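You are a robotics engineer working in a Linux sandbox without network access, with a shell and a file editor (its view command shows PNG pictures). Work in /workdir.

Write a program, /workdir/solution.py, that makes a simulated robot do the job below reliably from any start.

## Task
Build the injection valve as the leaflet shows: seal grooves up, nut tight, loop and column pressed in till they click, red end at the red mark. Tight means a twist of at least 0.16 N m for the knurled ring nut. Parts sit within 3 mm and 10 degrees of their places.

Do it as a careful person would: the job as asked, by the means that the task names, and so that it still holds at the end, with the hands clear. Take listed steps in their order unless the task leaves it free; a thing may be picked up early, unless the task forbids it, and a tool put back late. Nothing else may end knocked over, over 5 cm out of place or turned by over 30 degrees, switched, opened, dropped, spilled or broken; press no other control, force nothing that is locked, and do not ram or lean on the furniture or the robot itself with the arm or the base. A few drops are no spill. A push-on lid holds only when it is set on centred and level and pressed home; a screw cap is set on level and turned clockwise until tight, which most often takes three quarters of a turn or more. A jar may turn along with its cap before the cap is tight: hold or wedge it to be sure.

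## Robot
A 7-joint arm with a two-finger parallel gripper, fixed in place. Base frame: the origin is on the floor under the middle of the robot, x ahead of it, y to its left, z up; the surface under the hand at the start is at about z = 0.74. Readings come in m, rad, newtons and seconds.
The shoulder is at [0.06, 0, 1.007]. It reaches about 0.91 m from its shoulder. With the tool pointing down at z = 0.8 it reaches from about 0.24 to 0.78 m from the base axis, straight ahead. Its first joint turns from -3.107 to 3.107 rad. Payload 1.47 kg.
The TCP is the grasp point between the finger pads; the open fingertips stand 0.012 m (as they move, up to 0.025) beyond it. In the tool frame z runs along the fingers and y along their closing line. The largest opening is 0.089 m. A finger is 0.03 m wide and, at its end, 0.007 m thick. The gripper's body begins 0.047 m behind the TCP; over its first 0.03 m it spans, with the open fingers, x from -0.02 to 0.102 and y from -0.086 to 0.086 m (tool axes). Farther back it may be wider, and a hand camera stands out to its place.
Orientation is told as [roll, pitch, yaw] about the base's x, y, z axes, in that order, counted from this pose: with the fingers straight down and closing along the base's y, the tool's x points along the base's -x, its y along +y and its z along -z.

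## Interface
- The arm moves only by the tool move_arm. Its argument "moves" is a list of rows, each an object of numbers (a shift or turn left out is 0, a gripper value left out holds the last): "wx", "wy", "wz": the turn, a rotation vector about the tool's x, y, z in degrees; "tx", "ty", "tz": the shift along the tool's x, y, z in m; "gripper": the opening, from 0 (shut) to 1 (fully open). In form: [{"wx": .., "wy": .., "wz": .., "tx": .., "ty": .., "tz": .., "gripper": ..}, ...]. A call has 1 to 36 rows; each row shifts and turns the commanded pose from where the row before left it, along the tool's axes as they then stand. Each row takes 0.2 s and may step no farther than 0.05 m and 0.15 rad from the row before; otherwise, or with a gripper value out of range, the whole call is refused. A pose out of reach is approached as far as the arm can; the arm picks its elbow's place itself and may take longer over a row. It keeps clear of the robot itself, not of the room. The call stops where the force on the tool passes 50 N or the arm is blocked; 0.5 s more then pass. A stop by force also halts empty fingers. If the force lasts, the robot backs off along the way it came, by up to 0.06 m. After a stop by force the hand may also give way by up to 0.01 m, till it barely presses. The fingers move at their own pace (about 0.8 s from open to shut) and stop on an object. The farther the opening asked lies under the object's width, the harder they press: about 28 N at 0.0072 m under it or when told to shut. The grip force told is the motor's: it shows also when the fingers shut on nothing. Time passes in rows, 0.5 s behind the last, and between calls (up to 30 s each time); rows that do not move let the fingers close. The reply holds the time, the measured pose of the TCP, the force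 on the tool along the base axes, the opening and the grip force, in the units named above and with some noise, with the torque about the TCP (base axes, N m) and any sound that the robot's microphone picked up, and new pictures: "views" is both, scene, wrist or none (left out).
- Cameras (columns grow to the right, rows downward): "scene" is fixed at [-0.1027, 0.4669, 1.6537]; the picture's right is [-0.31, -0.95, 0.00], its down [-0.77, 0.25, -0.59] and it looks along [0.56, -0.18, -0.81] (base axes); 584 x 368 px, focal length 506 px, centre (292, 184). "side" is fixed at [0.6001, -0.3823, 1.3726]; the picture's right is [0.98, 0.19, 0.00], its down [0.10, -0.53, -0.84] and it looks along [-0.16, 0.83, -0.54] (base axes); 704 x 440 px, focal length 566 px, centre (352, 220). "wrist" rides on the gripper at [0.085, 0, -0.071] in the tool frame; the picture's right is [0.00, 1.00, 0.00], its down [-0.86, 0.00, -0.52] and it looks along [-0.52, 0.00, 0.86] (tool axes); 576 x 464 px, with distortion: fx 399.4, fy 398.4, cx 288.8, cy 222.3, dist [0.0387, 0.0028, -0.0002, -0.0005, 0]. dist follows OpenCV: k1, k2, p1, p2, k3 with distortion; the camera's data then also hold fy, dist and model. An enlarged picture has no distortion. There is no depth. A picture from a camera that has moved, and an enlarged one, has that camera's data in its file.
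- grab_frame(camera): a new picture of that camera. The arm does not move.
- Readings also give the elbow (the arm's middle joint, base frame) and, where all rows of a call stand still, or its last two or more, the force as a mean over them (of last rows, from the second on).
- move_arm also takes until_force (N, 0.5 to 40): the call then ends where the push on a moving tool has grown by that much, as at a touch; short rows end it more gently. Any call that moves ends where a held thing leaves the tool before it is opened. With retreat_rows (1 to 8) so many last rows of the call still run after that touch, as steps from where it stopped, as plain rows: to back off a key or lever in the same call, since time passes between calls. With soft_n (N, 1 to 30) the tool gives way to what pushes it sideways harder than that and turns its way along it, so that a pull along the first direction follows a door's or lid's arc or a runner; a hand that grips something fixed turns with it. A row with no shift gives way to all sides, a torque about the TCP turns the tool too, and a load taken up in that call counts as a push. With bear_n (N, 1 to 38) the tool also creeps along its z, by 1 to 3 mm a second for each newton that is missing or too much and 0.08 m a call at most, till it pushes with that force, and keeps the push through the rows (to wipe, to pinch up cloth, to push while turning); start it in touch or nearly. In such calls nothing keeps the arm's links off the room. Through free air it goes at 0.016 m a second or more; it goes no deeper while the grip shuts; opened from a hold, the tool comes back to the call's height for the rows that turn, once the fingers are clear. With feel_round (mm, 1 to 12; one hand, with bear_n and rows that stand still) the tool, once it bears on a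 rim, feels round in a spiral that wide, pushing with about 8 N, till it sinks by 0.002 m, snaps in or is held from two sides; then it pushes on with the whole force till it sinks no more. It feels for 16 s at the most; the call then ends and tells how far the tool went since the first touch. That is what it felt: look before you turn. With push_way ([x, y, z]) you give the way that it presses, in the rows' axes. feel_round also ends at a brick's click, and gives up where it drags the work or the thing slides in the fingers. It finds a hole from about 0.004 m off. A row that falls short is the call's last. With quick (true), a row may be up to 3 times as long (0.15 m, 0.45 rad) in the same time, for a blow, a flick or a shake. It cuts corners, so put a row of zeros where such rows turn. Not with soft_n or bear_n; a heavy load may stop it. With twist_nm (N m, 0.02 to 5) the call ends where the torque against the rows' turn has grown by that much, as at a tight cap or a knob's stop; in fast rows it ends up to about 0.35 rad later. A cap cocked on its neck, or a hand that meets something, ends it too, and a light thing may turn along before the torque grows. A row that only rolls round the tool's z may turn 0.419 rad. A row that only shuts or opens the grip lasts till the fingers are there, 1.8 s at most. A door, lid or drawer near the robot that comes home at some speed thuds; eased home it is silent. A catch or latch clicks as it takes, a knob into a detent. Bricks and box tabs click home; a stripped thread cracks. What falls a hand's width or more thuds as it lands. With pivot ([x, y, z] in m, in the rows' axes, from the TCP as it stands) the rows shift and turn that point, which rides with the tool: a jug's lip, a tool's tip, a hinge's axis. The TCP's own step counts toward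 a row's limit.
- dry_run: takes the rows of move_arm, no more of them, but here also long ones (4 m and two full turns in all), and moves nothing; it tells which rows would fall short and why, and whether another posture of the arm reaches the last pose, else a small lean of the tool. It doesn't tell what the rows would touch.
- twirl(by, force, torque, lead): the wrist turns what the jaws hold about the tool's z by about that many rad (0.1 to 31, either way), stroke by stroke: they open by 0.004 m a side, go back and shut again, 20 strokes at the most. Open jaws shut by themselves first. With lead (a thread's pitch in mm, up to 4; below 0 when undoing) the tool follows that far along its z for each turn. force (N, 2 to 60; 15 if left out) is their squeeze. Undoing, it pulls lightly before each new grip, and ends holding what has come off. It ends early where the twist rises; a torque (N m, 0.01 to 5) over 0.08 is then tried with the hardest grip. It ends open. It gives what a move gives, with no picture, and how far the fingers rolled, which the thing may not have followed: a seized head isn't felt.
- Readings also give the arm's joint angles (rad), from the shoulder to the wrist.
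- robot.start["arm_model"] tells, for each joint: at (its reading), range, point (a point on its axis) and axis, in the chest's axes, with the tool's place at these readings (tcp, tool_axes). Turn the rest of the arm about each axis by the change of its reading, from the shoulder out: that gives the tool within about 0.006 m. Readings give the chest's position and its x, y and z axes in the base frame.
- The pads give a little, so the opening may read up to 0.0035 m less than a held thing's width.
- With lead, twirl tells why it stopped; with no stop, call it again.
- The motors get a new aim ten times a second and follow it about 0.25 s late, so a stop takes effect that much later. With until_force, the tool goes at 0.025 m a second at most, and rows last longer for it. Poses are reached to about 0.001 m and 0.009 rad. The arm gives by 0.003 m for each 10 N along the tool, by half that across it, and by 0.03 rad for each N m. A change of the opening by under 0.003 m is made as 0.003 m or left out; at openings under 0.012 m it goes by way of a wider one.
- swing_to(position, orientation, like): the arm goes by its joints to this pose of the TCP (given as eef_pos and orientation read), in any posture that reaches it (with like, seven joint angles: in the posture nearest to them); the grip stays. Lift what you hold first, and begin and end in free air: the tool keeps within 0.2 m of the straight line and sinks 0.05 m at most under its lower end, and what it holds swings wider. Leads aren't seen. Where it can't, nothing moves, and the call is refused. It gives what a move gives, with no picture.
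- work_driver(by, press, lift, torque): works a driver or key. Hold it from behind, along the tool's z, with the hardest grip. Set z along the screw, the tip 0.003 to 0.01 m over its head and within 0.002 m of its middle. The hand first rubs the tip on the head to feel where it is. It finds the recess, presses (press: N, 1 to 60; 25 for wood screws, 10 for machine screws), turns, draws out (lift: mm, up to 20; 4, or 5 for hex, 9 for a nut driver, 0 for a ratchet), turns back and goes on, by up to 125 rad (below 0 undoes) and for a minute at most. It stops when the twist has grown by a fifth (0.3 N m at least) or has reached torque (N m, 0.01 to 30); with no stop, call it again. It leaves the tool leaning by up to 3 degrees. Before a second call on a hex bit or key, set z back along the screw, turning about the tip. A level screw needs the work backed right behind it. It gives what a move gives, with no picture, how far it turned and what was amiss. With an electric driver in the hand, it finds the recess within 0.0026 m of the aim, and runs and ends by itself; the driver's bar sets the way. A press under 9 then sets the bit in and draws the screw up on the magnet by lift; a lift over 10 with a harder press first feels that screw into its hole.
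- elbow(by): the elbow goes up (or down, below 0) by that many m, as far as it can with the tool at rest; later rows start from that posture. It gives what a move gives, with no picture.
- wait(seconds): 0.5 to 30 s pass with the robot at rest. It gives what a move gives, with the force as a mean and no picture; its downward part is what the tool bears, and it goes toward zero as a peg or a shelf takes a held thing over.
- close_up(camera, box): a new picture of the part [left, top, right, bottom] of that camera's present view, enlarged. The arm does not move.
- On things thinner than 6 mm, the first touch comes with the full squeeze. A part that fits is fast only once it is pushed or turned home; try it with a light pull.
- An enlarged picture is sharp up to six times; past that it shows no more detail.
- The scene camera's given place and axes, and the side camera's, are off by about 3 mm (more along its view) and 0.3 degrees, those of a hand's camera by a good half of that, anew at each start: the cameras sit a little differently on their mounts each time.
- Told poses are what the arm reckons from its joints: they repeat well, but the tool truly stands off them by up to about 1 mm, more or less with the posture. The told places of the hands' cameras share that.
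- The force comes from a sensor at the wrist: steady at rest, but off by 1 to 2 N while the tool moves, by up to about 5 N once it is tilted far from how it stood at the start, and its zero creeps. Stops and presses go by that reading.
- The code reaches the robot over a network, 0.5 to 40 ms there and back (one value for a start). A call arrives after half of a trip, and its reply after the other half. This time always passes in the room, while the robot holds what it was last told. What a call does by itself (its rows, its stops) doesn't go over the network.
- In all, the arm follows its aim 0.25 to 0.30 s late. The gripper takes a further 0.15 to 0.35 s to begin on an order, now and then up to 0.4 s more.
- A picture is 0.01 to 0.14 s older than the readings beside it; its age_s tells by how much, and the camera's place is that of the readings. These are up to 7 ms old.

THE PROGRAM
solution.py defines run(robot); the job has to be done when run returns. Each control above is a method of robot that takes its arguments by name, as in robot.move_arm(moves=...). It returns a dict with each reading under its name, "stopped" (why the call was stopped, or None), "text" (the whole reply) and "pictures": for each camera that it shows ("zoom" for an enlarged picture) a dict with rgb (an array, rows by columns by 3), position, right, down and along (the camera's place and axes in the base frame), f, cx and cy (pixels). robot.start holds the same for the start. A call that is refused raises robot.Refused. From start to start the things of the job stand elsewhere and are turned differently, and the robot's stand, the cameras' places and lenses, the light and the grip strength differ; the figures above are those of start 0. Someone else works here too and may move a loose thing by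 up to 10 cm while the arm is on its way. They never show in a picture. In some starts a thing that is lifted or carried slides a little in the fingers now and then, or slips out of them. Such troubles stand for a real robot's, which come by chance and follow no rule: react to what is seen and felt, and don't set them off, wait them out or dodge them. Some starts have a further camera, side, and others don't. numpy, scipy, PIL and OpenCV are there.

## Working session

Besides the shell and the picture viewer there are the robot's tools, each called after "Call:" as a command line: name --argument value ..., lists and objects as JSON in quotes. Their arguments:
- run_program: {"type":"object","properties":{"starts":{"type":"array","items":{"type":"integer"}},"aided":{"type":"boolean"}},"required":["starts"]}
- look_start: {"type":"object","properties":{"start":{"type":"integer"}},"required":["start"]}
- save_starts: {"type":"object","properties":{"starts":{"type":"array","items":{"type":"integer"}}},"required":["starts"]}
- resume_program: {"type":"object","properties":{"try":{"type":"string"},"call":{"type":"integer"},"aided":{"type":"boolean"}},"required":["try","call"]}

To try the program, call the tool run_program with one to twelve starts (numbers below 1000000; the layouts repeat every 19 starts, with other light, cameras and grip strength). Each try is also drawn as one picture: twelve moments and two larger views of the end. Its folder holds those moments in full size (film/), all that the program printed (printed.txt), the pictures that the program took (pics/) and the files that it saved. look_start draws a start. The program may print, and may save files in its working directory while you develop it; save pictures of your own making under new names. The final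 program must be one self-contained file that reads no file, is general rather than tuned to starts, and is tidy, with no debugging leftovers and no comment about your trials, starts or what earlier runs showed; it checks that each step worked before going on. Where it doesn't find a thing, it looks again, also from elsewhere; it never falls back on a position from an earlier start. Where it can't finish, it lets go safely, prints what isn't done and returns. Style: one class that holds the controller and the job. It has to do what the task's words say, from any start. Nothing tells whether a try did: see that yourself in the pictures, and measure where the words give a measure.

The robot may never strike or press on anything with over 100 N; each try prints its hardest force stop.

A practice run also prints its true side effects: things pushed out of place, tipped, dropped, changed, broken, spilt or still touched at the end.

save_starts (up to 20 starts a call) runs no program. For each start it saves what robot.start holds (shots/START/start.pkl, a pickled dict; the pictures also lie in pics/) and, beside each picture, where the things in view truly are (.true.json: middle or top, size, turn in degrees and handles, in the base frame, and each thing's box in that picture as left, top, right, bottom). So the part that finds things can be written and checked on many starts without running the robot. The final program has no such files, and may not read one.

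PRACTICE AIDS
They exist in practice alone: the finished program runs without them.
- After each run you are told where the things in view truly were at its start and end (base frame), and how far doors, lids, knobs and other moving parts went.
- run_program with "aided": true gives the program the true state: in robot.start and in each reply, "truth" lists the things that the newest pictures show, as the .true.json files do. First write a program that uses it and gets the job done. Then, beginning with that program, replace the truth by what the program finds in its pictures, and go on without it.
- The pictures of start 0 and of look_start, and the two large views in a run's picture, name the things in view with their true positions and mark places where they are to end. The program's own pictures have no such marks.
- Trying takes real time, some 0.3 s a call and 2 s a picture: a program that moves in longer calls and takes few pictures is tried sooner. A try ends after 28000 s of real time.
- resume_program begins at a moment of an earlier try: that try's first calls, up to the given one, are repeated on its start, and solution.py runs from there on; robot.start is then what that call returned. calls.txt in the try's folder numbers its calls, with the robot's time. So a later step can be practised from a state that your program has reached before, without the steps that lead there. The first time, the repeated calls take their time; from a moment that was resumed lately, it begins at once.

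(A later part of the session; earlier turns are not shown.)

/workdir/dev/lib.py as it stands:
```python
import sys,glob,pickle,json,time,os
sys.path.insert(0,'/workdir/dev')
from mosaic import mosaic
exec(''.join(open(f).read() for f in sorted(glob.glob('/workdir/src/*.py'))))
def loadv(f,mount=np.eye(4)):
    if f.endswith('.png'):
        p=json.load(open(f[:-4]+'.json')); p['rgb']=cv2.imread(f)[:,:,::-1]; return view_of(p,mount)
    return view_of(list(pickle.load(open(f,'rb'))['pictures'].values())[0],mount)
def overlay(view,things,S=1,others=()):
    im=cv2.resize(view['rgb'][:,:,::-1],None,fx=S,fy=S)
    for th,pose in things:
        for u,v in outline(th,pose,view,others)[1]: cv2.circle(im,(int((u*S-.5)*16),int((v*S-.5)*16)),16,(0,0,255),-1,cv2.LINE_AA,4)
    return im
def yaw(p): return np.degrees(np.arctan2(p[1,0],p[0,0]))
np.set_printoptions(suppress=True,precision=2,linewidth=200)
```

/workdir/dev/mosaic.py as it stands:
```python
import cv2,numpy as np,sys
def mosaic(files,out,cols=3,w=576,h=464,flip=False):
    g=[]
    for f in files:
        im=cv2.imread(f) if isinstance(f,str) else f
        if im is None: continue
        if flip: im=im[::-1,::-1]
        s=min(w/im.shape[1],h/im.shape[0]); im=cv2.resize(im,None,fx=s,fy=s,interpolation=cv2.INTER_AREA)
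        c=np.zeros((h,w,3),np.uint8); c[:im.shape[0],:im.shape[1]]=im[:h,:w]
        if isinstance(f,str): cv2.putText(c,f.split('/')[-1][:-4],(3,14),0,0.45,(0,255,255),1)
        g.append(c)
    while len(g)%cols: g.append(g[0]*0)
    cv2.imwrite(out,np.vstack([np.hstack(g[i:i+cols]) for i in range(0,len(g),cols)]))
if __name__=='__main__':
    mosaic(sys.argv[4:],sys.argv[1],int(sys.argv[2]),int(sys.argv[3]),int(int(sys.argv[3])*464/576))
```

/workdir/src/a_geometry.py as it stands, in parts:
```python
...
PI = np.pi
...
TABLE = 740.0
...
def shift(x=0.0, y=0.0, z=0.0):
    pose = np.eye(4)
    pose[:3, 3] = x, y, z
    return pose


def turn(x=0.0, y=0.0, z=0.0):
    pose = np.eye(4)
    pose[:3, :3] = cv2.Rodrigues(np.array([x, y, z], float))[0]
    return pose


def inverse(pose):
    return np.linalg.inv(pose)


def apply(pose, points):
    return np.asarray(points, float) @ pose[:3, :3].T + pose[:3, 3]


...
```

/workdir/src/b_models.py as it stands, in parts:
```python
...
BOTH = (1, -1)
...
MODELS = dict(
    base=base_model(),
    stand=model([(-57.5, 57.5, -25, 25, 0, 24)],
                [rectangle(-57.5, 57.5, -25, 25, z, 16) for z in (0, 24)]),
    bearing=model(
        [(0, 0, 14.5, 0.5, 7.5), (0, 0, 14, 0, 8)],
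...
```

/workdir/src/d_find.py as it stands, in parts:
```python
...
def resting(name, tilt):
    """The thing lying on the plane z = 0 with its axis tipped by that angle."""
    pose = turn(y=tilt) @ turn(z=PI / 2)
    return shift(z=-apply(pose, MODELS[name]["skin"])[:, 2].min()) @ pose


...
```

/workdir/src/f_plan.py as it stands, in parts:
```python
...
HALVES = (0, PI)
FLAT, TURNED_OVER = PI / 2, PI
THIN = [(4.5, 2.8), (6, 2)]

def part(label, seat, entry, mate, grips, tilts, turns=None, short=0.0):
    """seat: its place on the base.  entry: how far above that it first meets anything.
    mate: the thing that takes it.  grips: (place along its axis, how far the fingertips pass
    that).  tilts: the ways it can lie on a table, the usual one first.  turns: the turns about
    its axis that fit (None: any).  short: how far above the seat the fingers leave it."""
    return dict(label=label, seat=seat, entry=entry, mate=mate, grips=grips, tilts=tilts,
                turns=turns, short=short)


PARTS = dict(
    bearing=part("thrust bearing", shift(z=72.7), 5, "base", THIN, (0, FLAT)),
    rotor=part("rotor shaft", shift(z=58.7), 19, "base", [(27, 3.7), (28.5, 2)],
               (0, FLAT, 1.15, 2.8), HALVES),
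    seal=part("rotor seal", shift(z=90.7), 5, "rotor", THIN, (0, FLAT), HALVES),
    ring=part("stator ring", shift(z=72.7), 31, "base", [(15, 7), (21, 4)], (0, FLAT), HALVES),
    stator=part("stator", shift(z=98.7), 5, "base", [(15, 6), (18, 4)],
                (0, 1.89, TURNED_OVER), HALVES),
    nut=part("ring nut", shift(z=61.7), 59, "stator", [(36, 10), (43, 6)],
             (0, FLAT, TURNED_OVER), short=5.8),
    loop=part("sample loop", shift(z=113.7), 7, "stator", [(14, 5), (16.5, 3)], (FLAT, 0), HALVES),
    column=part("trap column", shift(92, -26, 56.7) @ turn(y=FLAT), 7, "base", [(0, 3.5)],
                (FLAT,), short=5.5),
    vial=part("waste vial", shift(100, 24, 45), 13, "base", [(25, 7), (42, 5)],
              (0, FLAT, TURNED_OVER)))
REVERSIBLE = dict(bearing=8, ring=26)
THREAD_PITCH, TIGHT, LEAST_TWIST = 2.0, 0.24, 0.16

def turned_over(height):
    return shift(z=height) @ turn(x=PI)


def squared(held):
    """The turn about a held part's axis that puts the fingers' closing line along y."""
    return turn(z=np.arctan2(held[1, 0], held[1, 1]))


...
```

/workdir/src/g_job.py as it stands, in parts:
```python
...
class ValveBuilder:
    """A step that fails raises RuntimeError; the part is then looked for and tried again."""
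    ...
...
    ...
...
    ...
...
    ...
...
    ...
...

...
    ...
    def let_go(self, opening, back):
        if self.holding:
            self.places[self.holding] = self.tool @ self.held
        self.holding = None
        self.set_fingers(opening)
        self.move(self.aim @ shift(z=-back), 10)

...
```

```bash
            self.last_seen[self.holding], self.holding = self.tool @ self.held, None
            raise RuntimeError("it slipped out of the fingers")
        return whole

    def follow(self, poses, opening=None, trust=0.4, **options):
        for first in range(0, len(poses), 36):
            batch = poses[first:first + 36]
            rows = rows_through(self.aim, batch)
            if opening is not None:
                rows[0]["gripper"] = float(np.clip(opening / FULL_OPENING, 0, 1))
            if not self.note(self.robot.move_arm(moves=rows, **options), batch[-1], trust):
                return False
        return True

    def move(self, pose, pitch=20, **options):
        return self.follow(between(self.aim, pose, pitch), **options)

    def set_fingers(self, opening):
        self.follow([self.aim], opening, 0)

'''
mid=keep('    def swing(','    def travel(').replace('self.arm["points"][1]','self.shoulder').replace('self.raised(self.tool, height)','self.raised(self.aim, height)').replace('between(self.tool, top, 25)','between(self.aim, top, 25)')
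rest='''    def travel(self, pose, opening=None):
        joints = posture(self.arm, pose, 0)
        if joints is None:
            raise RuntimeError("a pose is out of reach")
        if abs(self.reading["joint angles"][2]) > 0.45 and not self.holding:
            self.move(self.raised(self.aim, TABLE + 290), 40)
            self.swing(self.raised(pose, TABLE + 290))
        change = joints - self.reading["joint angles"]
        roll = change[6] - change[0] - change[2] * np.cos(joints[1])
        self.follow(self.route(pose, roll, max(self.width, opening or 0)), opening, 0.7)
        if np.linalg.norm(self.tool[:3, 3] - pose[:3, 3]) > 12:
            raise RuntimeError("the arm was held up on its way")

    def settle(self, pose):
        """Go to a pose close by, and once more if the tool still stands beside it."""
        self.move(pose, 10)
        if np.linalg.norm(self.tool[:2, 3] - pose[:2, 3]) > 0.7:
            self.move(pose, 10)

    # ------------------------------------------------------------ room

    def things(self, *but):
        return [(MODELS[name], pose) for name, pose in self.places.items() if name not in but]

    def hand(self, opening, shut_to=None):
        """Boxes round the hand and, unless a grip is being tried, round what it holds."""
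        boxes = hand_boxes(opening, shut_to)
        if self.holding and shut_to is None:
            points = apply(self.held, MODELS[self.holding]["skin"])
            boxes.append(tuple(np.c_[points.min(0), points.max(0)].ravel()))
        return tuple(boxes)

    def gap(self, tool, opening, shut_to=None, but=None):
        """How far the hand keeps from the known things; the table is known most surely."""
        boxes = self.hand(opening, shut_to)
        gap = apply(tool, box_corners(boxes))[:, 2].min() - TABLE
        gap += 4 * (gap > 1.2)
        for thing, pose in self.things(but):
            local = inverse(tool) @ pose
            if gap > 0 and np.linalg.norm(apply(local, thing["middle"])) < thing["radius"] + 220:
                gap = min(gap, box_gap(boxes, apply(local, thing["skin"])))
        return gap

    def strange_gap(self, tool, opening):
        return clutter_gap(self.overhead, apply(tool, box_skin(self.hand(opening))))

    def wrist_in_reach(self, tool):
        return np.linalg.norm(apply(tool, [0, 0, -247]) - self.shoulder) < 730

    def best_goal(self, name, held, width, goals, least=np.inf):
        """(cost, goal) for the goal to which the hand brings a part most easily."""
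        best, options = None, [(goal, goal @ inverse(held)) for goal in goals]
        for goal, tool in sorted(options, key=lambda o: o[1][:2, 0] @ (self.shoulder - o[1][:3, 3])[:2]):
            joints = posture(self.arm, tool, 0.3) if tool[2, 2] < -0.4 else None
            if joints is not None and abs(joints[6]) / 3 < least:
                cost = abs(joints[6]) / 3 + cramped(self.gap(tool, width + 5, width, name) + 1.5)
                if cost < least:
                    least, best = cost, goal
        return least, best

    def plan(self, name, goals, least=14):
        """The best grip for taking the part to one of `goals(held)`, or None."""
        pose, best = self.places[name], None
        for cost, held, width in grips_of(name, pose):
            if cost >= least:
                break
            tool = pose @ inverse(held)
            if not self.wrist_in_reach(tool):
                continue
            squeeze, opening = min(
                (cramped(self.gap(tool, width + spare, width, name)) + extra, width + spare)
                for spare, extra in ((10, 0), (5, 1.5)))
            joints = posture(self.arm, tool, 0.2) if cost + squeeze < least else None
            if joints is None:
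                continue
            cost += squeeze + abs(joints[6]) / 4 + max(0, 4 - self.strange_gap(tool, opening)) / 3
            onward, goal = self.best_goal(name, held, width, goals(held), least - cost)
            if goal is not None:
                least, best = cost + onward, dict(held=held, width=width, opening=opening)
        return best and dict(best, goals=goals)

    def free_spot(self, name):
        """A roomy, handy place on the table, among the places where things stood."""
        start = (self.tool if self.holding else self.places[name])[:2, 3]
        others = np.vstack([apply(pose, thing["skin"][::7]) for thing, pose in self.things(name)])

        def cost(spot):
            room = min(np.linalg.norm(others[:, :2] - spot, axis=1).min(),
                       clutter_gap(self.overhead, np.array([[*spot, TABLE + 10]])))
            return (3 * max(0, 85 - room) + abs(np.linalg.norm(spot - self.shoulder[:2]) - 480)
                    + 0.25 * np.linalg.norm(spot - start))

        return min((a + k * (b - a) for a, b in itertools.combinations(self.footprint, 2)
                    for k in np.linspace(0, 1, 7)), key=cost)

    def spot_goals(self, name, tilt, bearings):
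        """Goals for laying the part down at that tilt, its top towards one of the bearings."""
        spot = shift(*self.free_spot(name), TABLE)

        def goals(held):
            poses = [turn(z=bearing) @ turn(y=tilt) @ turn(z=a) @ squared(held)
                     for bearing in bearings for a in (HALVES if tilt else [0])]
            if name in REVERSIBLE and not tilt:
                poses += [p @ turned_over(REVERSIBLE[name]) for p in poses]
            return [spot @ shift(z=-apply(p, MODELS[name]["skin"])[:, 2].min()) @ p for p in poses]

        return goals

    def seat_goals(self, name):
        seat = shift(z=PARTS[name]["short"]) @ self.places["base"] @ PARTS[name]["seat"]
        return lambda held: twins(name, seat, held)

    def detours(self, name):
        """Ways to lay a part down so that it can be taken again better, the best first."""
        around = np.arange(8) * PI / 4
        inward = np.arctan2(*(self.shoulder[:2] - self.free_spot(name))[::-1])
        tilts = PARTS[name]["tilts"]
        if name == "column":
            yield self.spot_goals(name, FLAT, inward + PI + np.array([0, 1, -1]))
            return
        if name != "loop":
            yield self.spot_goals(name, 0, around)
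        for spread in ([0], [0.7, -0.7], [1.4, -1.4]):
            yield self.spot_goals(name, tilts[name != "loop"], inward + np.array(spread))

    # ------------------------------------------------------------ seeing

'''+keep('    def fingers(','    def fit(').replace('view_of(self.robot.grab','view_of(self.robot.grab')+'''    def fit(self, name, pose, view, reach, play, doubt):
        """Fit a resting thing that may be off by `reach` and turned by `play`: (share, pose)."""
        thing, others = MODELS[name], self.in_the_way(name)
        pose = sweep(thing, pose, view, reach, others=others)[1]
        if abs(pose[2, 2]) < 0.97 or name in ("base", "stand"):
            pose = wheel(thing, pose, view, apply(pose, thing["middle"]),
                         np.arange(-0.2, 0.201, 0.01), 0.8)
            pose = sweep(thing, pose, view, 3, others=others)[1]
            play = {"column": PI / 6, "loop": 0}.get(name, PI / 2)
        if len(thing["marks"]) and play:
            pose = spin(thing, pose, view, np.arange(-play, play, 0.045), others)
        pose, share, _ = polish(thing, pose, [view], doubt, others=others, rough=thing["rough"])
        if name == "seal" and abs(pose[2, 2]) > 0.7:
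            pose = pose if pose[2, 2] > 0 else pose @ turned_over(8)
            pose = pose if grooved(view, pose) else pose @ turned_over(8)
        return share, pose

    def sight(self, name, pose, reach=10, play=0.25):
        """Look closely at a thing that should rest at about this pose: (share, pose)."""
        points = apply(pose, MODELS[name]["skin"])
        view = self.close_up(points, reach)
        if view is None:
            return 0.0, pose
        plain = abs(pose[2, 2]) > 0.995 and points[:, 2].min() < TABLE + 20
        return self.fit(name, pose, view, reach, play, ON_TABLE if plain else ANYHOW)

    def landing(self, view, pixel, height, name, anywhere):
        """Where the ray through a pixel comes within `height` of what is under it."""
        ray = np.stack([cast(view, pixel, TABLE + height + level) for level in range(130, -1, -1)])
        hit = np.zeros(len(ray), bool)
        for thing, pose in self.things(name):
            hit |= within(thing["solid"], apply(inverse(pose), ray - (height - 0.4) * UP), -0.1)
        point = ray[max(hit.argmax() - 1, 0)] if hit.any() else ray[-1]
        in_reach = 200 < np.linalg.norm((point - self.shoulder)[:2]) < 930
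        return point if in_reach and (anywhere or not hit.any()) else None

    def spot(self, names, shares, anyhow=False):
        """Look for the things from where the camera is, and keep the best find of each."""
        view = self.overview()
        for name in names:
            if shares.get(name, 0) > 0.8:
                continue
            loose = [(MODELS[n], p) for n, p in self.places.items()
                     if n not in (name, "base", "stand", "loop")]
            covered = shadow_of(view, self.fingers() + loose, 2)
            tilts = PARTS[name]["tilts"][:None if anyhow else 1] if name in PARTS else [0]
            found = [guess for tilt in tilts for guess in guesses(
                name, tilt, view, covered,
                lambda pixel, height: self.landing(view, pixel, height, name, anyhow))]
            tried = []
            for score, pose in sorted(found, key=lambda guess: -guess[0]):
                if (shares.get(name, 0) > 0.8 or score < (0.35 if anyhow else 0.47)
                        or len(tried) == (5 if anyhow else 2)):
                    break
                ends = apply(pose, [[0, 0, 0], [0, 0, 30]])
                if any(abs(ends - before).max() < 8 for before in tried):
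                    continue
                tried.append(ends)
                share, pose = self.sight(name, pose, 6, PI / 2)
                if share > max(0.55, shares.get(name, 0)):
                    shares[name], self.places[name] = share, pose
        if "stand" in shares and "stand" in names:
            self.places["loop"] = self.places["stand"] @ shift(26, 0, 17)
        return view

    def overhead_pose(self, bearing, distance, height=500):
        point = self.shoulder + distance * np.array([np.cos(bearing), np.sin(bearing), 0])
        return station(point * [1, 1, 0] + TABLE * UP, height, bearing, PI / 2)

    def survey(self):
        """Find every thing from above, and map what else stands about."""
        names = ["base", "stand"] + [name for name in PARTS if name != "loop"]
        shares, views = {}, []
        for bearing, distance in OVERHEAD + FARTHER:
            if len(views) >= len(OVERHEAD) and len(shares) == len(names):
                break
            if self.swing(self.overhead_pose(np.radians(bearing), distance)):
                views.append((self.spot(names, shares), self.fingers()))
        if "base" not in self.places:
            raise RuntimeError("the valve's base was not found")
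        self.footprint = [pose[:2, 3] for pose in self.places.values()]
        self.overhead = [dict(view, clutter=clutter_map(view, self.things(), fingers))
                         for view, fingers in views]

    def search(self, name):
        """Look for a part that is not where it was: near there first, then everywhere."""
        stations = [(np.radians(bearing), distance) for bearing, distance in OVERHEAD + FARTHER]
        if name in self.last_seen:
            x, y, _ = self.last_seen[name][:3, 3] - self.shoulder
            bearing, distance = np.arctan2(y, x), np.hypot(x, y)
            stations[:0] = [(bearing + aside / distance, np.clip(distance + out, 400, 730), 400)
                            for aside, out in ((0, -30), (90, -70), (-90, 20))]
        names, shares = ["stand", name] if name == "loop" else [name], {}
        for count, place in enumerate(stations):
            self.travel(self.overhead_pose(*place), FULL_OPENING)
            for sought, anyhow in [(n, False) for n in names] + [(name, True)]:
                if max(shares.values(), default=0) < 0.75:
                    self.spot([sought], shares, anyhow)
            if max(shares.values(), default=0) > (0.7 if count < 2 else 0):
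                return
        raise RuntimeError("it was not found")

    def calibrate(self):
        """Look at the base from several sides, to learn how the camera sits on the hand."""
        sights, base = [], self.places["base"]
        outward = np.arctan2(*(base[:3, 3] - self.shoulder)[1::-1])
        for bearing, elevation in ((-2.1, 1.03), (-1, 1.35), (0, 1.03), (1, 1.35), (2.1, 1.03)):
            pose = station(apply(base, [45, 0, 60]), 240, outward + bearing, elevation)
            if posture(self.arm, pose) is None:
                continue
            self.travel(pose)
            view = self.close_up(apply(base, MODELS["base"]["edges"][:, :3]), 12)
            found = self.fit("base", base, view, 10, 0, [2, 2, 2, 0, 0, 0.02])[1]
            _, share, matches = polish(MODELS["base"], found, [view], [1, 1, 1, 0.005, 0.005, 0.01],
                                       others=self.in_the_way("base"))
            if share > 0.5:
                sights.append(matches)
        if len(sights) < 2:
            raise RuntimeError("the valve's base was not made out")
        self.mount, self.places["base"] = calibrate(base, sights)
        for view in self.overhead:
            view["camera"] = view["told"] @ self.mount

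    def measure_held(self):
        """See how the part sits in the fingers by now."""
        thing, axes, others = MODELS[self.holding], self.tool[:3, :3], self.fingers()
        pose = self.tool @ self.held
        view = self.close_up(apply(pose, thing["skin"]), 10)
        best, found = 0.4, pose
        for slid in (None, 0, 0.1, -0.1, 0.2, -0.2, 0.35, -0.35):
            start, loose = pose, 1 if slid is None else 2.5
            if slid is not None:
                start = swivel(pose, slid * axes[:, 1], apply(self.tool, [0, 0, 20]))
                start = sweep(thing, start, view, 10, axes.T[::2], others)[1]
            doubt = np.array([1.2, 0.5, 0.8, 0.008, 0.025, 0.02]) * [loose, 1, loose, 1, loose, 1]
            start, share, _ = polish(thing, start, [view], doubt, axes, others, thing["rough"])
            if share > best + 0.04:
                best, found = share, start
            if best > 0.8 and (slid is not None or best > 0.88):
                break
        self.held = inverse(self.tool) @ found

    def drift_of(self, mate, around):
        """How far a thing of the valve seems to stand from its place, as seen from here."""
        pose, view = self.places[mate], self.close_up(around, 6)
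        if view is None:
            return np.zeros(3)
        seen, share, _ = polish(MODELS[mate], pose, [view], [0.7, 0.7, 0.15, 0, 0, 0.002],
                                others=self.in_the_way(mate))
        return (seen[:3, 3] - pose[:3, 3]) * [1, 1, 0] * (share > 0.55)

    # ------------------------------------------------------------ handling

    def pick(self, name, grip):
        """Take the part; False if a last look shows that it lies otherwise than planned."""
        before, held = self.places[name], grip["held"]
        top = apply(held, MODELS[name]["skin"])[:, 2].min()
        back = max(35, fingertip(grip["width"]) - top + 12)
        self.travel(before @ inverse(held) @ shift(z=-back), grip["opening"])
        self.last_seen[name] = self.places.pop(name)
        share, pose = self.sight(name, before)
        if share < 0.5:
            return False
        self.places[name] = pose
        if abs(pose[2, 2]) < 0.7:
            change = inverse(before) @ pose
            held = held @ turn(z=np.arctan2(change[1, 0], change[0, 0]))
        tool = pose @ inverse(held)
        change = held @ inverse(before) @ tool
        if np.linalg.norm(change[:3, 3]) > 7 or np.linalg.norm(rotation_of(change)) > 0.15:
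            return False
        self.settle(tool @ shift(z=6 - back))
        self.move(tool, 4, until_force=6)
        if np.linalg.norm(self.tool[:3, 3] - tool[:3, 3]) < 3:
            self.set_fingers(grip["width"] - SQUEEZE)
        self.places.pop(name)
        if abs(self.width - grip["width"] + 1) > 3:
            self.let_go(grip["opening"], back)
            raise RuntimeError("the fingers missed it")
        self.holding, self.held, self.held_width = name, inverse(self.tool) @ pose, self.width
        self.held = shift(y=-apply(self.held, MODELS[name]["middle"])[1] / 2) @ self.held
        self.move(shift(z=10) @ self.aim, 3)
        return True

    def let_go(self, opening, back):
        if self.holding:
            self.places[self.holding] = self.tool @ self.held
        self.holding = None
        self.set_fingers(opening)
        self.move(self.aim @ shift(z=-back), 10)

    def hover(self, goals, height):
        """Carry the held part over the best of the goals, and measure it there: that goal."""
        for _ in range(2):
            goal = self.best_goal(self.holding, self.held, self.held_width, goals(self.held))[1]
            if goal is None:
                raise RuntimeError("it sits badly in the fingers")
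            self.travel(shift(z=height) @ goal @ inverse(self.held))
            self.measure_held()
            miss = inverse(shift(z=height) @ goal) @ self.tool @ self.held
            if np.linalg.norm(miss[:3, 3]) < 6 and np.linalg.norm(rotation_of(miss)) < 0.08:
                break
        return goal

    def put_down(self, goals):
        goal = self.hover(goals, 14)
        self.settle(shift(z=5) @ goal @ inverse(self.held))
        self.move(shift(z=-4) @ goal @ inverse(self.held), 1, until_force=3.5)
        self.let_go(self.held_width + 10, 45)

    def fetch(self, name):
        """Get the part into the fingers, by way of the table if it can't go straight in."""
        for _ in range(7):
            if name not in self.places:
                self.search(name)
            grip = self.plan(name, self.seat_goals(name))
            if grip and self.pick(name, grip):
                return
            if not grip:
                grip = next(filter(None, (self.plan(name, goals, 25)
                                          for goals in self.detours(name))), None)
                if not grip:
                    raise RuntimeError("there is no way to grip it")
                if self.pick(name, grip):
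                    self.put_down(grip["goals"])
        raise RuntimeError("it could not be brought into a fit position")

    # ------------------------------------------------------------ the job

    def offset(self, name, pose):
        """How far a part is beside and above its seat, and by what angle it is off."""
        seat = self.places["base"] @ PARTS[name]["seat"]
        if name in REVERSIBLE and pose[2, 2] < 0:
            pose = pose @ turned_over(REVERSIBLE[name])
        angle = angle_between(pose[:3, 2], seat[:3, 2])
        if PARTS[name]["turns"]:
            angle = max(angle, abs(wrap(angle_between(pose[:3, 0], seat[:3, 0]), PI)))
        way = pose[:3, 3] - seat[:3, 3]
        return np.hypot(*way[:2]), way[2], angle

    def is_seated(self, name, above=1.6):
        if name not in self.places:
            return False
        beside, height, angle = self.offset(name, self.places[name])
        return beside < 2.3 and -2.5 < height < above and angle < 0.11

    def press(self, tool):
        """Push straight down past this pose, harder each time, till it clicks."""
        for depth in (7, 12, 18, 26):
            self.move(shift(z=-depth) @ tool, 1, trust=0, until_force=32)
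            if self.clicked or self.reading["ft_force"][2] > 28 or self.reading["stopped"]:
                break
        self.move(self.tool, 3, trust=0)

    def insert(self, name):
        """Lower the held part into its seat, feeling for it, and leave it there."""
        spec = PARTS[name]
        entry, self.clicked = spec["entry"] - spec["short"], False
        for nudge in NUDGES:
            goal = self.hover(self.seat_goals(name), entry + 9)
            drift = self.drift_of(spec["mate"], apply(goal, MODELS[name]["skin"]))
            tool = shift(*nudge) @ shift(*drift) @ goal @ inverse(self.held)
            self.settle(shift(z=entry + 2.5) @ tool)
            self.move(shift(z=-2) @ tool, 1.5, trust=0, until_force=6)
            if name == "loop" and self.tool[2, 3] > tool[2, 3] + 1.5:
                self.move(shift(z=-2) @ tool, 1, trust=0, until_force=12)
            if self.tool[2, 3] < tool[2, 3] + (3.5 if name == "loop" else 1.8):
                break
            self.move(shift(z=entry + 9) @ tool, 6)
        else:
            raise RuntimeError("it doesn't go in")
        if name == "loop":
            self.press(tool)
        self.let_go(self.held_width + 7, 70 if name == "loop" else 40)

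    def inspect(self, name):
        """See how a part sits on the valve; it counts as lost if it isn't made out."""
        thing, pose = MODELS[name], self.places.pop(name)
        self.last_seen[name], others = pose, self.in_the_way()
        view = self.close_up(apply(pose, thing["skin"]), 12)
        if view is None:
            return
        across = np.cross(view["camera"][:3, 2], UP)
        starts = [pose, sweep(thing, pose, view, 9, [across / np.linalg.norm(across), UP], others)[1]]
        fits = [polish(thing, start, [view], [0.8, 0.8, 2, 0.02, 0.02, 0.03], others=others,
                       rough=thing["rough"]) for start in starts]
        pose, share, _ = max(fits, key=lambda fit: fit[1])
        if share > 0.5 and (name != "seal" or grooved(view, pose)):
            self.places[name] = pose

    def over_seat(self, name, height):
        """The upright tool pose at that height over a part's seat, closing across it."""
        seat = self.places["base"] @ shift(*PARTS[name]["seat"][:3, 3] + height * UP)
        turns = [PI] if name == "column" else np.arange(12) * PI / 6
        return max((seat @ turn(z=a) @ LEVEL_TOOL for a in turns),
                   key=lambda tool: tool[:2, 0] @ (tool[:3, 3] - self.shoulder)[:2])

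    def tighten(self):
        """Run the nut down its thread, and feel that it holds the twist."""
        tool = self.over_seat("nut", 48 + self.offset("nut", self.places["nut"])[1])
        self.travel(shift(z=40) @ tool, 68)
        self.move(tool, 4, until_force=6)
        for _ in range(3):
            if not self.note(self.robot.twirl(by=12, force=25, torque=TIGHT, lead=THREAD_PITCH)):
                break
        self.set_fingers(55 - SQUEEZE)
        start, twist = self.tool, self.reading["torque"][2]
        self.follow([self.aim @ turn(z=0.02 * k) for k in range(1, 25)], twist_nm=TIGHT)
        tight = bool(self.reading["stopped"]) and self.width > 50
        self.let_go(68, 45)
        self.places["nut"] = self.places["base"] @ PARTS["nut"]["seat"]
        self.inspect("nut")
        if not tight:
            raise RuntimeError("it is not tight")

    def press_column(self):
        """Push the column into its clips with the shut fingertips."""
        tool = self.over_seat("column", 5 + fingertip(0))
        self.travel(shift(z=14) @ tool, 0)
        self.set_fingers(0)
        self.press(tool)
        self.move(shift(z=40) @ tool, 10)
        self.set_fingers(40)
        self.places["column"] = shift(z=-self.offset("column", self.places["column"])[1]) \\
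            @ self.places["column"]
        self.inspect("column")

    def install(self, name):
        if name == "loop" or not self.is_seated(name, PARTS[name]["short"] * 1.3 + 1.6):
            self.fetch(name)
            self.insert(name)
            self.inspect(name)
        if PARTS[name]["short"] and self.is_seated(name, 9):
            self.tighten() if name == "nut" else self.press_column()
        if not self.is_seated(name):
            raise RuntimeError("it doesn't sit in its place")
        if name in ("loop", "column") and not self.clicked:
            raise RuntimeError("it didn't click")

    def free_hand(self):
        """Lay down what is held, and lift the hand clear."""
        if self.holding:
            name = self.holding
            self.move(shift(z=15) @ self.aim, 5)
            for goals in self.detours(name):
                if self.best_goal(name, self.held, self.held_width, goals(self.held))[1] is not None:
                    self.put_down(goals)
                    break

    def attempt(self, step, *arguments):
        try:
            step(*arguments)
        except (RuntimeError, self.robot.Refused) as trouble:
            print(f"{step.__name__} {' '.join(arguments)}: {trouble}")
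            return False
        return True

    def build(self):
        if self.attempt(self.survey) and any(self.attempt(self.calibrate) for _ in range(2)):
            for name in PARTS:
                for _ in range(7):
                    if self.attempt(self.install, name):
                        self.done.append(name)
                        break
                    self.attempt(self.free_hand)
                else:
                    break
        self.move(self.raised(self.aim, TABLE + 260))
        undone = [spec["label"] for name, spec in PARTS.items() if name not in self.done]
        print("Not fitted: " + ", ".join(undone) if undone else "The valve is built.")


def run(robot):
    ValveBuilder(robot).build()
'''
open('/workdir/src/g_job.py','w').write(head+mid+rest)
s=open('/workdir/dev/hooks.py').read()
a=s.index("_wrap('plan'"); b=s.index("_run = run")
s=s[:a]+'''_wrap('plan', lambda s, o, n, *a, **k: f"{n} none" if o is None else f"{n} open {o['opening']:.0f} held {_p(o['held'])} j7 {posture(s.arm, s.places[n] @ inverse(o['held']))[6]:.1f}")
_wrap('survey', lambda s, o: '; '.join(f"{k} {_p(v)}" for k, v in s.places.items()))
_wrap('search', lambda s, o, n: f"{n} {_p(s.places[n])}")
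_wrap('calibrate', lambda s, o: f"mount {s.mount[:3,3]} {1000*rotation_of(s.mount)} base {_p(s.places['base'])}")
_wrap('measure_held', lambda s, o, *a, **k: f"held {_p(s.held)}")
_wrap('inspect', lambda s, o, n: f"{n} " + (str(np.round(s.offset(n, s.places[n]), 2)) if n in s.places else 'lost'))
_wrap('press', lambda s, o, *a: f"{s.clicked} {_state(s)}")
_wrap('put_down', lambda s, o, *a: "put down")
def _done(s, o, step, *a):
    _pickle.dump({k: v for k, v in s.__dict__.items() if k not in ('robot', 'overhead', 'first_view')} | dict(overhead=[{k: v[k] for k in ('camera', 'told', 'f', 'centre', 'size', 'clutter')} for v in s.overhead]), open(f"state_{s.reading['t']:.0f}.pkl", 'wb'))
    return f"=== {a} {o}" if a else None
_wrap('attempt', _done)
for _n in ('survey', 'calibrate', 'install', 'free_hand'):
    getattr(_B, _n).__name__ = _n
'''+s[b:]
s=s.replace("def _note(self, out, reading, aim=None):","def _note(self, out, reading, *a):")
s=s.replace("""    print(' '.join(l.split('===')[1].split('[')[0].strip() for l in open('log.txt') if '===' in l))""","""    print(' | '.join(l.strip() for l in open('log.txt') if l[0] not in '[ ')[:900])""")
open('/workdir/dev/hooks.py','w').write(s)
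E
dev/build.sh dev/hooks.py
```

```text
(no output)
```

Call:
run_program --starts '[19]' --aided true

```text
start 19: the program ran to its end; ended at 861 s after 676 calls; force stops 0; side effects: none; picture: runs/015_start19/film.png
truly, at the start (base frame, m): thrust bearing middle [0.411, 0.308, 0.744], turned 45.0 degrees; rotor shaft middle [0.521, 0.471, 0.759], turned -120.0 degrees; rotor seal middle [0.303, 0.606, 0.744], turned 69.0 degrees; stator ring middle [0.353, 0.367, 0.753], turned 87.0 degrees; stator middle [0.299, 0.425, 0.751], turned -48.0 degrees; waste vial middle [0.616, 0.475, 0.764], turned -150.0 degrees; knurled ring nut middle [0.501, 0.158, 0.765], turned -86.0 degrees; sample loop middle [0.472, 0.606, 0.788], turned -22.0 degrees; trap column middle [0.638, 0.266, 0.747], turned 54.0 degrees
truly, at the end (base frame, m): thrust bearing middle [0.392, 0.47, 0.817], turned 44.0 degrees; rotor shaft middle [0.393, 0.471, 0.818], turned 135.0 degrees; rotor seal middle [0.393, 0.471, 0.835], turned 135.0 degrees; stator ring middle [0.392, 0.471, 0.826], turned 135.0 degrees; stator middle [0.43, 0.251, 0.759], turned 100.0 degrees; waste vial middle [0.616, 0.475, 0.764], turned -150.0 degrees; knurled ring nut middle [0.501, 0.158, 0.765], turned -86.0 degrees; sample loop middle [0.472, 0.606, 0.788], turned -22.0 degrees; trap column middle [0.638, 0.266, 0.747], turned 54.0 degrees; yellow stopcock middle [0.644, 0.197, 0.775], turned -45.0 degrees; blue sorbent cartridge middle [0.678, 0.231, 0.777], turned -45.0 degrees; blue stopcock middle [0.675, 0.166, 0.775], turned -45.0 degrees; blue fraction tube middle [0.709, 0.262, 0.789], turned -45.0 degrees; yellow sorbent cartridge middle [0.709, 0.2, 0.777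], turned -45.0 degrees; red stopcock middle [0.706, 0.135, 0.775], turned -45.0 degrees; red fraction tube middle [0.74, 0.231, 0.789], turned -45.0 degrees
install ring: it slipped out of the fingers | install stator: it slipped out of the fingers | install stator: it could not be brought into a fit position | install stator: it could not be brought into a fit position | install stator: it could not be brought into a fit position | install stator: it could not be brought into a fit position | install stator: it could not be brought into a fit position | install stator: it could not be brought into a fit position | Not fitted: stator, ring nut, sample loop, trap column, waste vial
```

```bash
cd /workdir && sed -n '/calibrate/,$p' runs/015_start19/log.txt | awk '/install ring: it slipped/{p=1} /left the tool/{print} p' | cut -c1-170 | head -90
```

```text
install ring: it slipped out of the fingers
[120] attempt === ('ring',) False
   o56 ring 0.85 n163 [362.4 363.3 740.1] y89.5 t0.0 d[-0.1  0.   0.1]
[122] search ring [362.4 363.3 740.1] y89.5 t0.0
[122] plan ring open 53 held [-0.   0.  31.6] y-75.0 t0.0 j7 0.6
   o57 ring 0.91 n198 [363.3 363.2 740.1] y89.3 t0.0 d[0.2 0.1 0. ]
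[133]  F[ 0.1  0.2 -0.6] T[-0.04, 0.0, -0.01] w42.3 part [ 55.6 -95.6   9.7] y134.6 t0.0 :: 
[136]  F[ 0.2  0.2 -0.5] T[-0.04, 0.02, 0.0] w42.3 part [  0.3   0.6 113.3] y179.9 t0.3 :: 
   o58 ring 0.88 n184 [392.4 470.7 852. ] y136.7 t0.6 d[-0.3  0.4 -1.5]
   o59 ring 0.87 n183 [392.4 470.6 852. ] y136.6 t0.6 d[-0.4  0.1 -0.1]
[136] measure_held held [ 0.4 -0.  33.4] y-77.1 t0.2
   o60 base 0.75 n106 [392.1 469.6 740.3] y-45.3 t0.0 d[ 0.1 -0.5  0. ]
[137]  F[ 0.1  0.3 -0.4] T[-0.05, 0.02, 0.0] w42.3 part [  0.6  -0.9 106.3] y-179.8 t0.3 :: 
[138]  F[ 0.   0.4 -0.6] T[-0.06, 0.0, 0.0] w42.3 part [  0.3  -0.7 106.2] y-179.8 t0.2 :: 
[143]  F[-0.3 -0.5  3.2] T[-0.12, 0.08, 0.0] w42.3 part [ 0.2  0.3 72.9] y-179.8 t0.2 :: 
   o61 ring 0.82 n156 [392.3 470.1 813.5] y134.9 t0.0 d[-0.1  0.   0.3]
   o62 ring 0.83 n157 [392.3 470.1 813.5] y134.9 t0.0 d[-0.1  0.  -0.1]
[146] inspect ring [0.29 0.54 0.  ]
[146 cpu1] attempt === ('ring',) True
[146] plan stator open 43 held [-0.   0.  33.5] y105.0 t0.0 j7 0.1
   o63 stator 0.90 n224 [298.5 425.1 740.4] y-48.3 t0.0 d[-0.1 -0.1 -0.1]
[154]  F[ 0.2  0.3 -1.8] T[-0.05, 0.03, -0.01] w32.9 part [-33.5 -98.6  10.2] y-3.0 t0.0 :: 
install stator: it slipped out of the fingers
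[157] attempt === ('stator',) False
   o64 stator 0.00 n0 [301.3 326.8 762. ] y89.8 t0.0 d[0. 0. 0.]
   o65 stator 0.00 n0 [280.7 334.3 762.6] y-28.6 t71.7 d[0. 0. 0.]
   o66 stator 0.17 n22 [331.6 230.  762.6] y-67.8 t71.8 d[ 0.1  0.1 -0. ]
   o67 stator 0.83 n135 [323.1 215.3 763.8] y166.1 t71.9 d[0.2 0.  1.2]
[172 cpu5] search stator [323.1 215.3 763.8] y166.1 t71.9
[172] plan stator none
[172] plan stator none
[172] plan stator open 43 held [26.3  0.  13.8] y110.4 t71.9 j7 2.2
   o68 stator 0.89 n125 [323.7 213.9 763. ] y165.7 t71.7 d[-0.1  0.5 -0.8]
[184]  F[ 0.1  0.3 -1.8] T[-0.01, 0.01, 0.0] w32.9 part [ 133.5 -228.4   32.7] y-148.8 t71.7 :: 
[189]  F[-0.1  0.4 -1.7] T[-0.08, 0.01, 0.0] w32.9 part [ 184.6 -116.9   36.9] y-31.2 t71.8 :: 
   o69 stator 0.89 n115 [438.7 256.8 777.3] y-76.0 t71.9 d[-0.1  0.2  0.2]
[189] measure_held held [25.5 -0.2 13.6] y109.6 t72.0
[190]  F[ 0.   0.2 -1.9] T[-0.05, 0.02, 0.0] w32.9 part [ 184.  -118.    27.1] y-30.7 t71.9 :: 
[190]  F[ 0.   0.3 -1.5] T[-0.07, 0.03, 0.01] w32.9 part [ 184.5 -117.    27.2] y-30.7 t71.9 :: 
[193]  F[0.  0.1 0.2] T[-0.05, 0.03, 0.0] w32.9 part [ 184.6 -117.    22.9] y-31.3 t71.2 :: stopped in row 8: FORCE
[196] put_down put down
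[196] plan stator none
[196] plan stator none
[196] plan stator open 43 held [26.2 -0.  13.7] y110.8 t71.2 j7 -0.0
   o70 stator 0.79 n112 [437.8 259.  762.8] y-78.4 t72.0 d[-0.3 -0.  -0.3]
[209]  F[ 0.2  0.1 -1.7] T[-0.04, 0.05, 0.0] w32.5 part [ 181.6 -115.5   32.7] y-33.1 t72.0 :: 
[210]  F[ 0.   0.1 -1.6] T[-0.04, 0.03, 0.0] w32.5 part [ 184.  -117.3   36.3] y-34.6 t71.6 :: 
   o71 stator 0.94 n119 [438.3 256.5 776.2] y-79.9 t71.7 d[ 0.2 -0.2 -0.4]
[210] measure_held held [26.3  0.3 13.9] y115.5 t70.8
[211]  F[-0.2  0.5 -1.4] T[-0.09, 0.0, 0.0] w32.5 part [ 185.  -118.1   27.4] y-35.7 t71.4 :: 
[212]  F[-0.1  0.4 -1.8] T[-0.07, 0.03, -0.01] w32.5 part [ 184.9 -117.2   26.8] y-34.8 t72.1 :: 
[214]  F[-0.2  0.2  0. ] T[-0.06, 0.03, 0.0] w32.5 part [ 185.1 -116.6   22.3] y-35.0 t72.0 :: stopped in row 7: FORCE
[217] put_down put down
[217] plan stator none
[217] plan stator none
[217] plan stator open 43 held [26.3 -0.  13.8] y114.3 t72.0 j7 0.0
   o72 stator 0.77 n109 [438.7 257.1 762.7] y-80.5 t72.1 d[0.  0.1 0.2]
[225]  F[-0.1  0.4 -1.8] T[-0.07, 0.0, -0.01] w32.5 part [ 184.5 -116.6   32. ] y-35.2 t72.1 :: 
[226]  F[ 0.1  0.1 -1.6] T[-0.03, 0.03, 0.0] w32.5 part [ 184.4 -116.9   36.3] y-35.0 t72.0 :: 
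   o73 stator 0.92 n119 [438.6 256.7 776.7] y-80.5 t72.0 d[-0.  -0.   0.2]
[226] measure_held held [26.3 -0.  14.1] y114.5 t72.1
[227]  F[ 0.2  0.3 -1.3] T[-0.07, 0.06, 0.0] w32.5 part [ 183.8 -117.4   27.4] y-35.3 t71.6 :: 
[229]  F[-0.2  0.3  0. ] T[-0.07, -0.01, 0.0] w32.5 part [ 184.7 -116.5   22.5] y-35.3 t71.6 :: stopped in row 7: FORCE
[232] put_down put down
[232] plan stator none
[232] plan stator none
[232] plan stator open 43 held [26.2  0.  13.7] y114.8 t71.6 j7 -0.0
   o74 stator 0.80 n113 [438.8 257.2 763.1] y-80.8 t71.8 d[0.2 0.1 0.4]
[241]  F[ 0.   0.2 -1.8] T[-0.05, 0.02, -0.01] w32.5 part [ 184.6 -116.4   32.8] y-35.3 t71.9 :: 
[242]  F[-0.2  0.2 -2. ] T[-0.05, 0.0, 0.0] w32.5 part [ 184.3 -117.5   36. ] y-35.8 t71.9 :: 
   o75 stator 0.86 n111 [438.3 256.6 776. ] y-81.1 t72.2 d[ 0.2  0.2 -0.3]
   o76 stator 0.86 n111 [438.3 256.6 776. ] y-81.1 t72.2 d[0.1 0.1 0.2]
[242] measure_held held [26.5  0.1 14.2] y115.1 t72.0
[243]  F[ 0.   0.6 -1.5] T[-0.11, 0.0, 0.0] w32.5 part [ 184.6 -116.4   27.9] y-36.2 t71.6 :: 
[244]  F[ 0.1  0.3 -1.4] T[-0.06, 0.03, 0.0] w32.5 part [ 184.4 -116.9   27.6] y-36.2 t71.6 :: 
[246]  F[-0.1  0.2 -1.6] T[-0.05, 0.01, 0.0] w32.5 part [ 184.2 -117.2   22.8] y-36.2 t71.6 :: stopped in row 8: FORCE
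[249] put_down put down
[249] plan stator none
[249] plan stator none
[249] plan stator open 43 held [26.2 -0.  13.8] y115.5 t71.6 j7 0.0
   o77 stator 0.83 n117 [438.5 256.9 762.5] y-80.7 t72.1 d[-0.3 -0.1 -0.5]
[257]  F[-0.3  0.5 -1.8] T[-0.1, -0.01, -0.01] w32.5 part [ 184.8 -116.8   32.3] y-35.5 t72.1 :: 
[259]  F[ 0.3  0.1 -1.8] T[-0.03, 0.06, 0.0] w32.5 part [ 184.3 -116.7   36.1] y-35.4 t71.7 :: 
   o78 stator 0.93 n119 [438.8 256.8 776.3] y-80.9 t71.7 d[ 0.1 -0.2 -0. ]
[259] measure_held held [26.2  0.2 13.8] y115.6 t71.4
[260]  F[-0.2  0.4 -1.7] T[-0.07, -0.01, 0.0] w32.5 part [ 184.2 -117.3   27.8] y-35.6 t71.7 :: 
[262]  F[-0.1  0.2 -0.2] T[-0.04, 0.0, 0.0] w32.5 part [ 184.6 -116.8   22.3] y-35.8 t71.5 :: stopped in row 8: FORCE
[264] put_down put down
[264] plan stator none
[264] plan stator none
```

```bash
cd /workdir && python3 - <<'E'
def sub(f,a,b):
    s=open(f).read(); assert a in s,(f,a); open(f,'w').write(s.replace(a,b))
f='src/f_plan.py'
sub(f,'def part(label, seat, entry, mate, grips, tilts, turns=None, short=0.0):','def part(label, seat, entry, mate, grips, tilts, turns=None, short=0.0, rights=0.0):')
sub(f,'''the fingers leave it."""''','''the fingers leave it.
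    rights: the lean from which it safely rights itself."""''')
sub(f,'turns=turns, short=short)','turns=turns, short=short, rights=rights)')
s=open(f).read()
a=s.index('PARTS = dict('); b=s.index('REVERSIBLE')
s=s[:a]+'''PARTS = dict(
    bearing=part("thrust bearing", shift(z=72.7), 5, "base", THIN, (0, FLAT), rights=0.8),
    rotor=part("rotor shaft", shift(z=58.7), 19, "base", [(27, 3.7), (28.5, 2)],
               (0, FLAT, 1.15, 2.8), HALVES),
    seal=part("rotor seal", shift(z=90.7), 5, "rotor", THIN, (0, FLAT), HALVES, rights=0.8),
    ring=part("stator ring", shift(z=72.7), 31, "base", [(15, 7), (21, 4)], (0, FLAT), HALVES,
              rights=0.5),
    stator=part("stator", shift(z=98.7), 5, "base", [(15, 6), (18, 4), (4, 2.5)],
                (0, 1.89, TURNED_OVER), HALVES, rights=0.7),
    nut=part("ring nut", shift(z=61.7), 59, "stator", [(36, 10), (43, 6), (14, 10)],
             (0, FLAT, TURNED_OVER), short=5.8, rights=0.35),
    loop=part("sample loop", shift(z=113.7), 7, "stator", [(14, 5), (16.5, 3)], (FLAT, 0), HALVES),
    column=part("trap column", shift(92, -26, 56.7) @ turn(y=FLAT), 7, "base", [(0, 3.5)],
                (FLAT,), short=5.5),
    vial=part("waste vial", shift(100, 24, 45), 13, "base", [(25, 7), (42, 5), (10, 7)],
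              (0, FLAT, TURNED_OVER)))
'''+s[b:]
open(f,'w').write(s)
f='src/g_job.py'
s=open(f).read()
a=s.index('    def spot_goals('); b=s.index('    def seat_goals(')
s=s[:a]+'''    def spot_goals(self, name, spot, tilt, bearings):
        """Goals for laying the part down at that tilt, its top towards one of the bearings."""
        def goals(held):
            poses = [turn(z=bearing) @ turn(y=tilt) @ turn(z=a) @ squared(held)
                     for bearing in bearings for a in (HALVES if tilt else [0])]
            if name in REVERSIBLE:
                poses += [p @ turned_over(REVERSIBLE[name]) for p in poses]
            return [shift(*spot, TABLE - apply(p, MODELS[name]["skin"])[:, 2].min()) @ p
                    for p in poses]

        return goals

'''+s[b:]
a=s.index('    def detours('); b=s.index('    # ------------------------------------------------------------ seeing')
s=s[:a]+'''    def detours(self, name):
        """Ways to lay a part down so that it can be taken again better, the best first."""
        spot, spec = self.free_spot(name), PARTS[name]
        inward = np.arctan2(*(self.shoulder[:2] - spot)[::-1])
        if name == "column":
            ways = [(FLAT, [PI, 2, -2])]
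        else:
            leans = [] if name == "loop" else sorted({0, spec["rights"] / 2, spec["rights"]})
            ways = [(lean, np.arange(8) * PI / 4) for lean in leans]
            ways += [(spec["tilts"][name != "loop"], np.array(BOTH) * aside)
                     for aside in (0.4, 1.0, 1.6)]
        return [self.spot_goals(name, spot, tilt, inward + np.array(bearings))
                for tilt, bearings in ways]

'''+s[b:]
s=s.replace('''        self.let_go(self.held_width + 10, 45)
''','''        name = self.holding
        self.let_go(self.held_width + 16, 45)
        self.last_seen[name] = self.places.pop(name)
''')
open(f,'w').write(s)
E
cat > dev/t3.py <<'E'
from lib import *
def load(f):
    b=ValveBuilder.__new__(ValveBuilder); b.__dict__.update(pickle.load(open(f,'rb'))); b.holding=None; return b
def chain(b,name,log):
    for step in range(5):
        g=b.plan(name,b.seat_goals(name))
        tl=lambda p:round(np.degrees(np.arccos(np.clip(p[2,2],-1,1))))
        if g:
            goal=b.best_goal(name,g['held'],g['width'],g['goals'](g['held']))[1]
            log.append(f"D{180-tl(b.places[name]@inverse(g['held']))}>{180-tl(goal@inverse(g['held']))}"); return True
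        for i,goals in enumerate(b.detours(name)):
            g=b.plan(name,goals,25)
            if g: break
        else: log.append('NONE'); return False
        goal=b.best_goal(name,g['held'],g['width'],goals(g['held']))[1]
        log.append(f"{i}:{180-tl(b.places[name]@inverse(g['held']))}>{180-tl(goal@inverse(g['held']))}")
        up=abs(goal[2,2]) if name in REVERSIBLE else goal[2,2]
        if up>0.5: goal=shift(*goal[:2,3],740)@turn(z=rng.uniform(0,6.3) if name!='rotor' else np.radians(yaw(goal)))
        b.places[name]=goal
    log.append('LOOP'); return False
rng=np.random.default_rng(0)
if __name__=='__main__':
  for name in sys.argv[1:]:
    for tilt in list(PARTS[name]['tilts'])+[PI]*(name=='seal'):
        if tilt==0: continue
        out=[];t=time.time()
        for k in range(5):
            b=load(sorted(glob.glob('runs/015_start19/state_*'),key=os.path.getmtime)[2])
            for n in PARTS:
                if n==name: break
                b.places[n]=b.places['base']@PARTS[n]['seat']
            xy=[(330,220),(480,250),(590,390),(300,600),(680,480)][k]
            b.places[name]=shift(*xy,740)@turn(z=rng.uniform(0,6.3))@resting(name,tilt)@turn(z=rng.uniform(0,6.3)*(name!='loop'))
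            log=[]; chain(b,name,log); out.append(' '.join(log))
        print(name,round(tilt,2),' | '.join(out),round(time.time()-t),'s',flush=True)
E
export OMP_NUM_THREADS=1 OPENBLAS_NUM_THREADS=1; (timeout 560 python3 dev/t3.py bearing seal ring stator > /tmp/a.txt 2>&1 &  timeout 560 python3 dev/t3.py loop column vial nut rotor > /tmp/b.txt 2>&1; wait); cat /tmp/a.txt /tmp/b.txt
```

```text
bearing 1.57 1:8>60 D0>0 | D24>66 | D24>66 | D24>66 | NONE 31 s
seal 1.57 D24>66 | D24>66 | 1:8>59 D0>0 | 1:16>51 D0>0 | 3:32>32 D24>66 19 s
seal 3.14 NONE | NONE | NONE | NONE | NONE 68 s
ring 1.57 D24>66 | D24>66 | D24>66 | D24>66 | NONE 6 s
stator 1.89 D48>60 | D48>60 | D48>60 | 2:24>44 D0>0 | NONE 9 s
stator 3.14 3:24>48 D48>60 | 3:32>40 D48>60 | 3:24>48 D48>60 | 3:24>48 D48>60 | 3:24>48 D48>60 254 s
loop 1.57 0:0>0 0:0>0 0:0>0 0:0>0 0:0>0 LOOP | 0:0>0 0:0>0 0:0>0 0:0>0 0:0>0 LOOP | 0:0>0 0:0>0 0:0>0 0:0>0 0:0>0 LOOP | 0:0>0 0:0>0 0:0>0 0:0>0 0:0>0 LOOP | NONE 8 s
column 1.57 D0>0 | D0>0 | D0>0 | D0>0 | NONE 1 s
vial 1.57 0:40>50 D0>0 | 0:40>50 D0>0 | 1:0>0 0:40>50 D0>0 | 0:40>50 D0>0 | 1:32>32 0:40>50 D0>0 20 s
vial 3.14 1:48>42 0:40>50 D0>0 | 1:48>42 0:40>50 D0>0 | 1:48>42 0:40>50 D0>0 | 1:48>42 0:40>50 D0>0 | 1:48>42 0:40>50 D0>0 385 s
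nut 1.57 D24>66 | D24>66 | D24>66 | D24>66 | 3:40>40 D24>66 11 s
```

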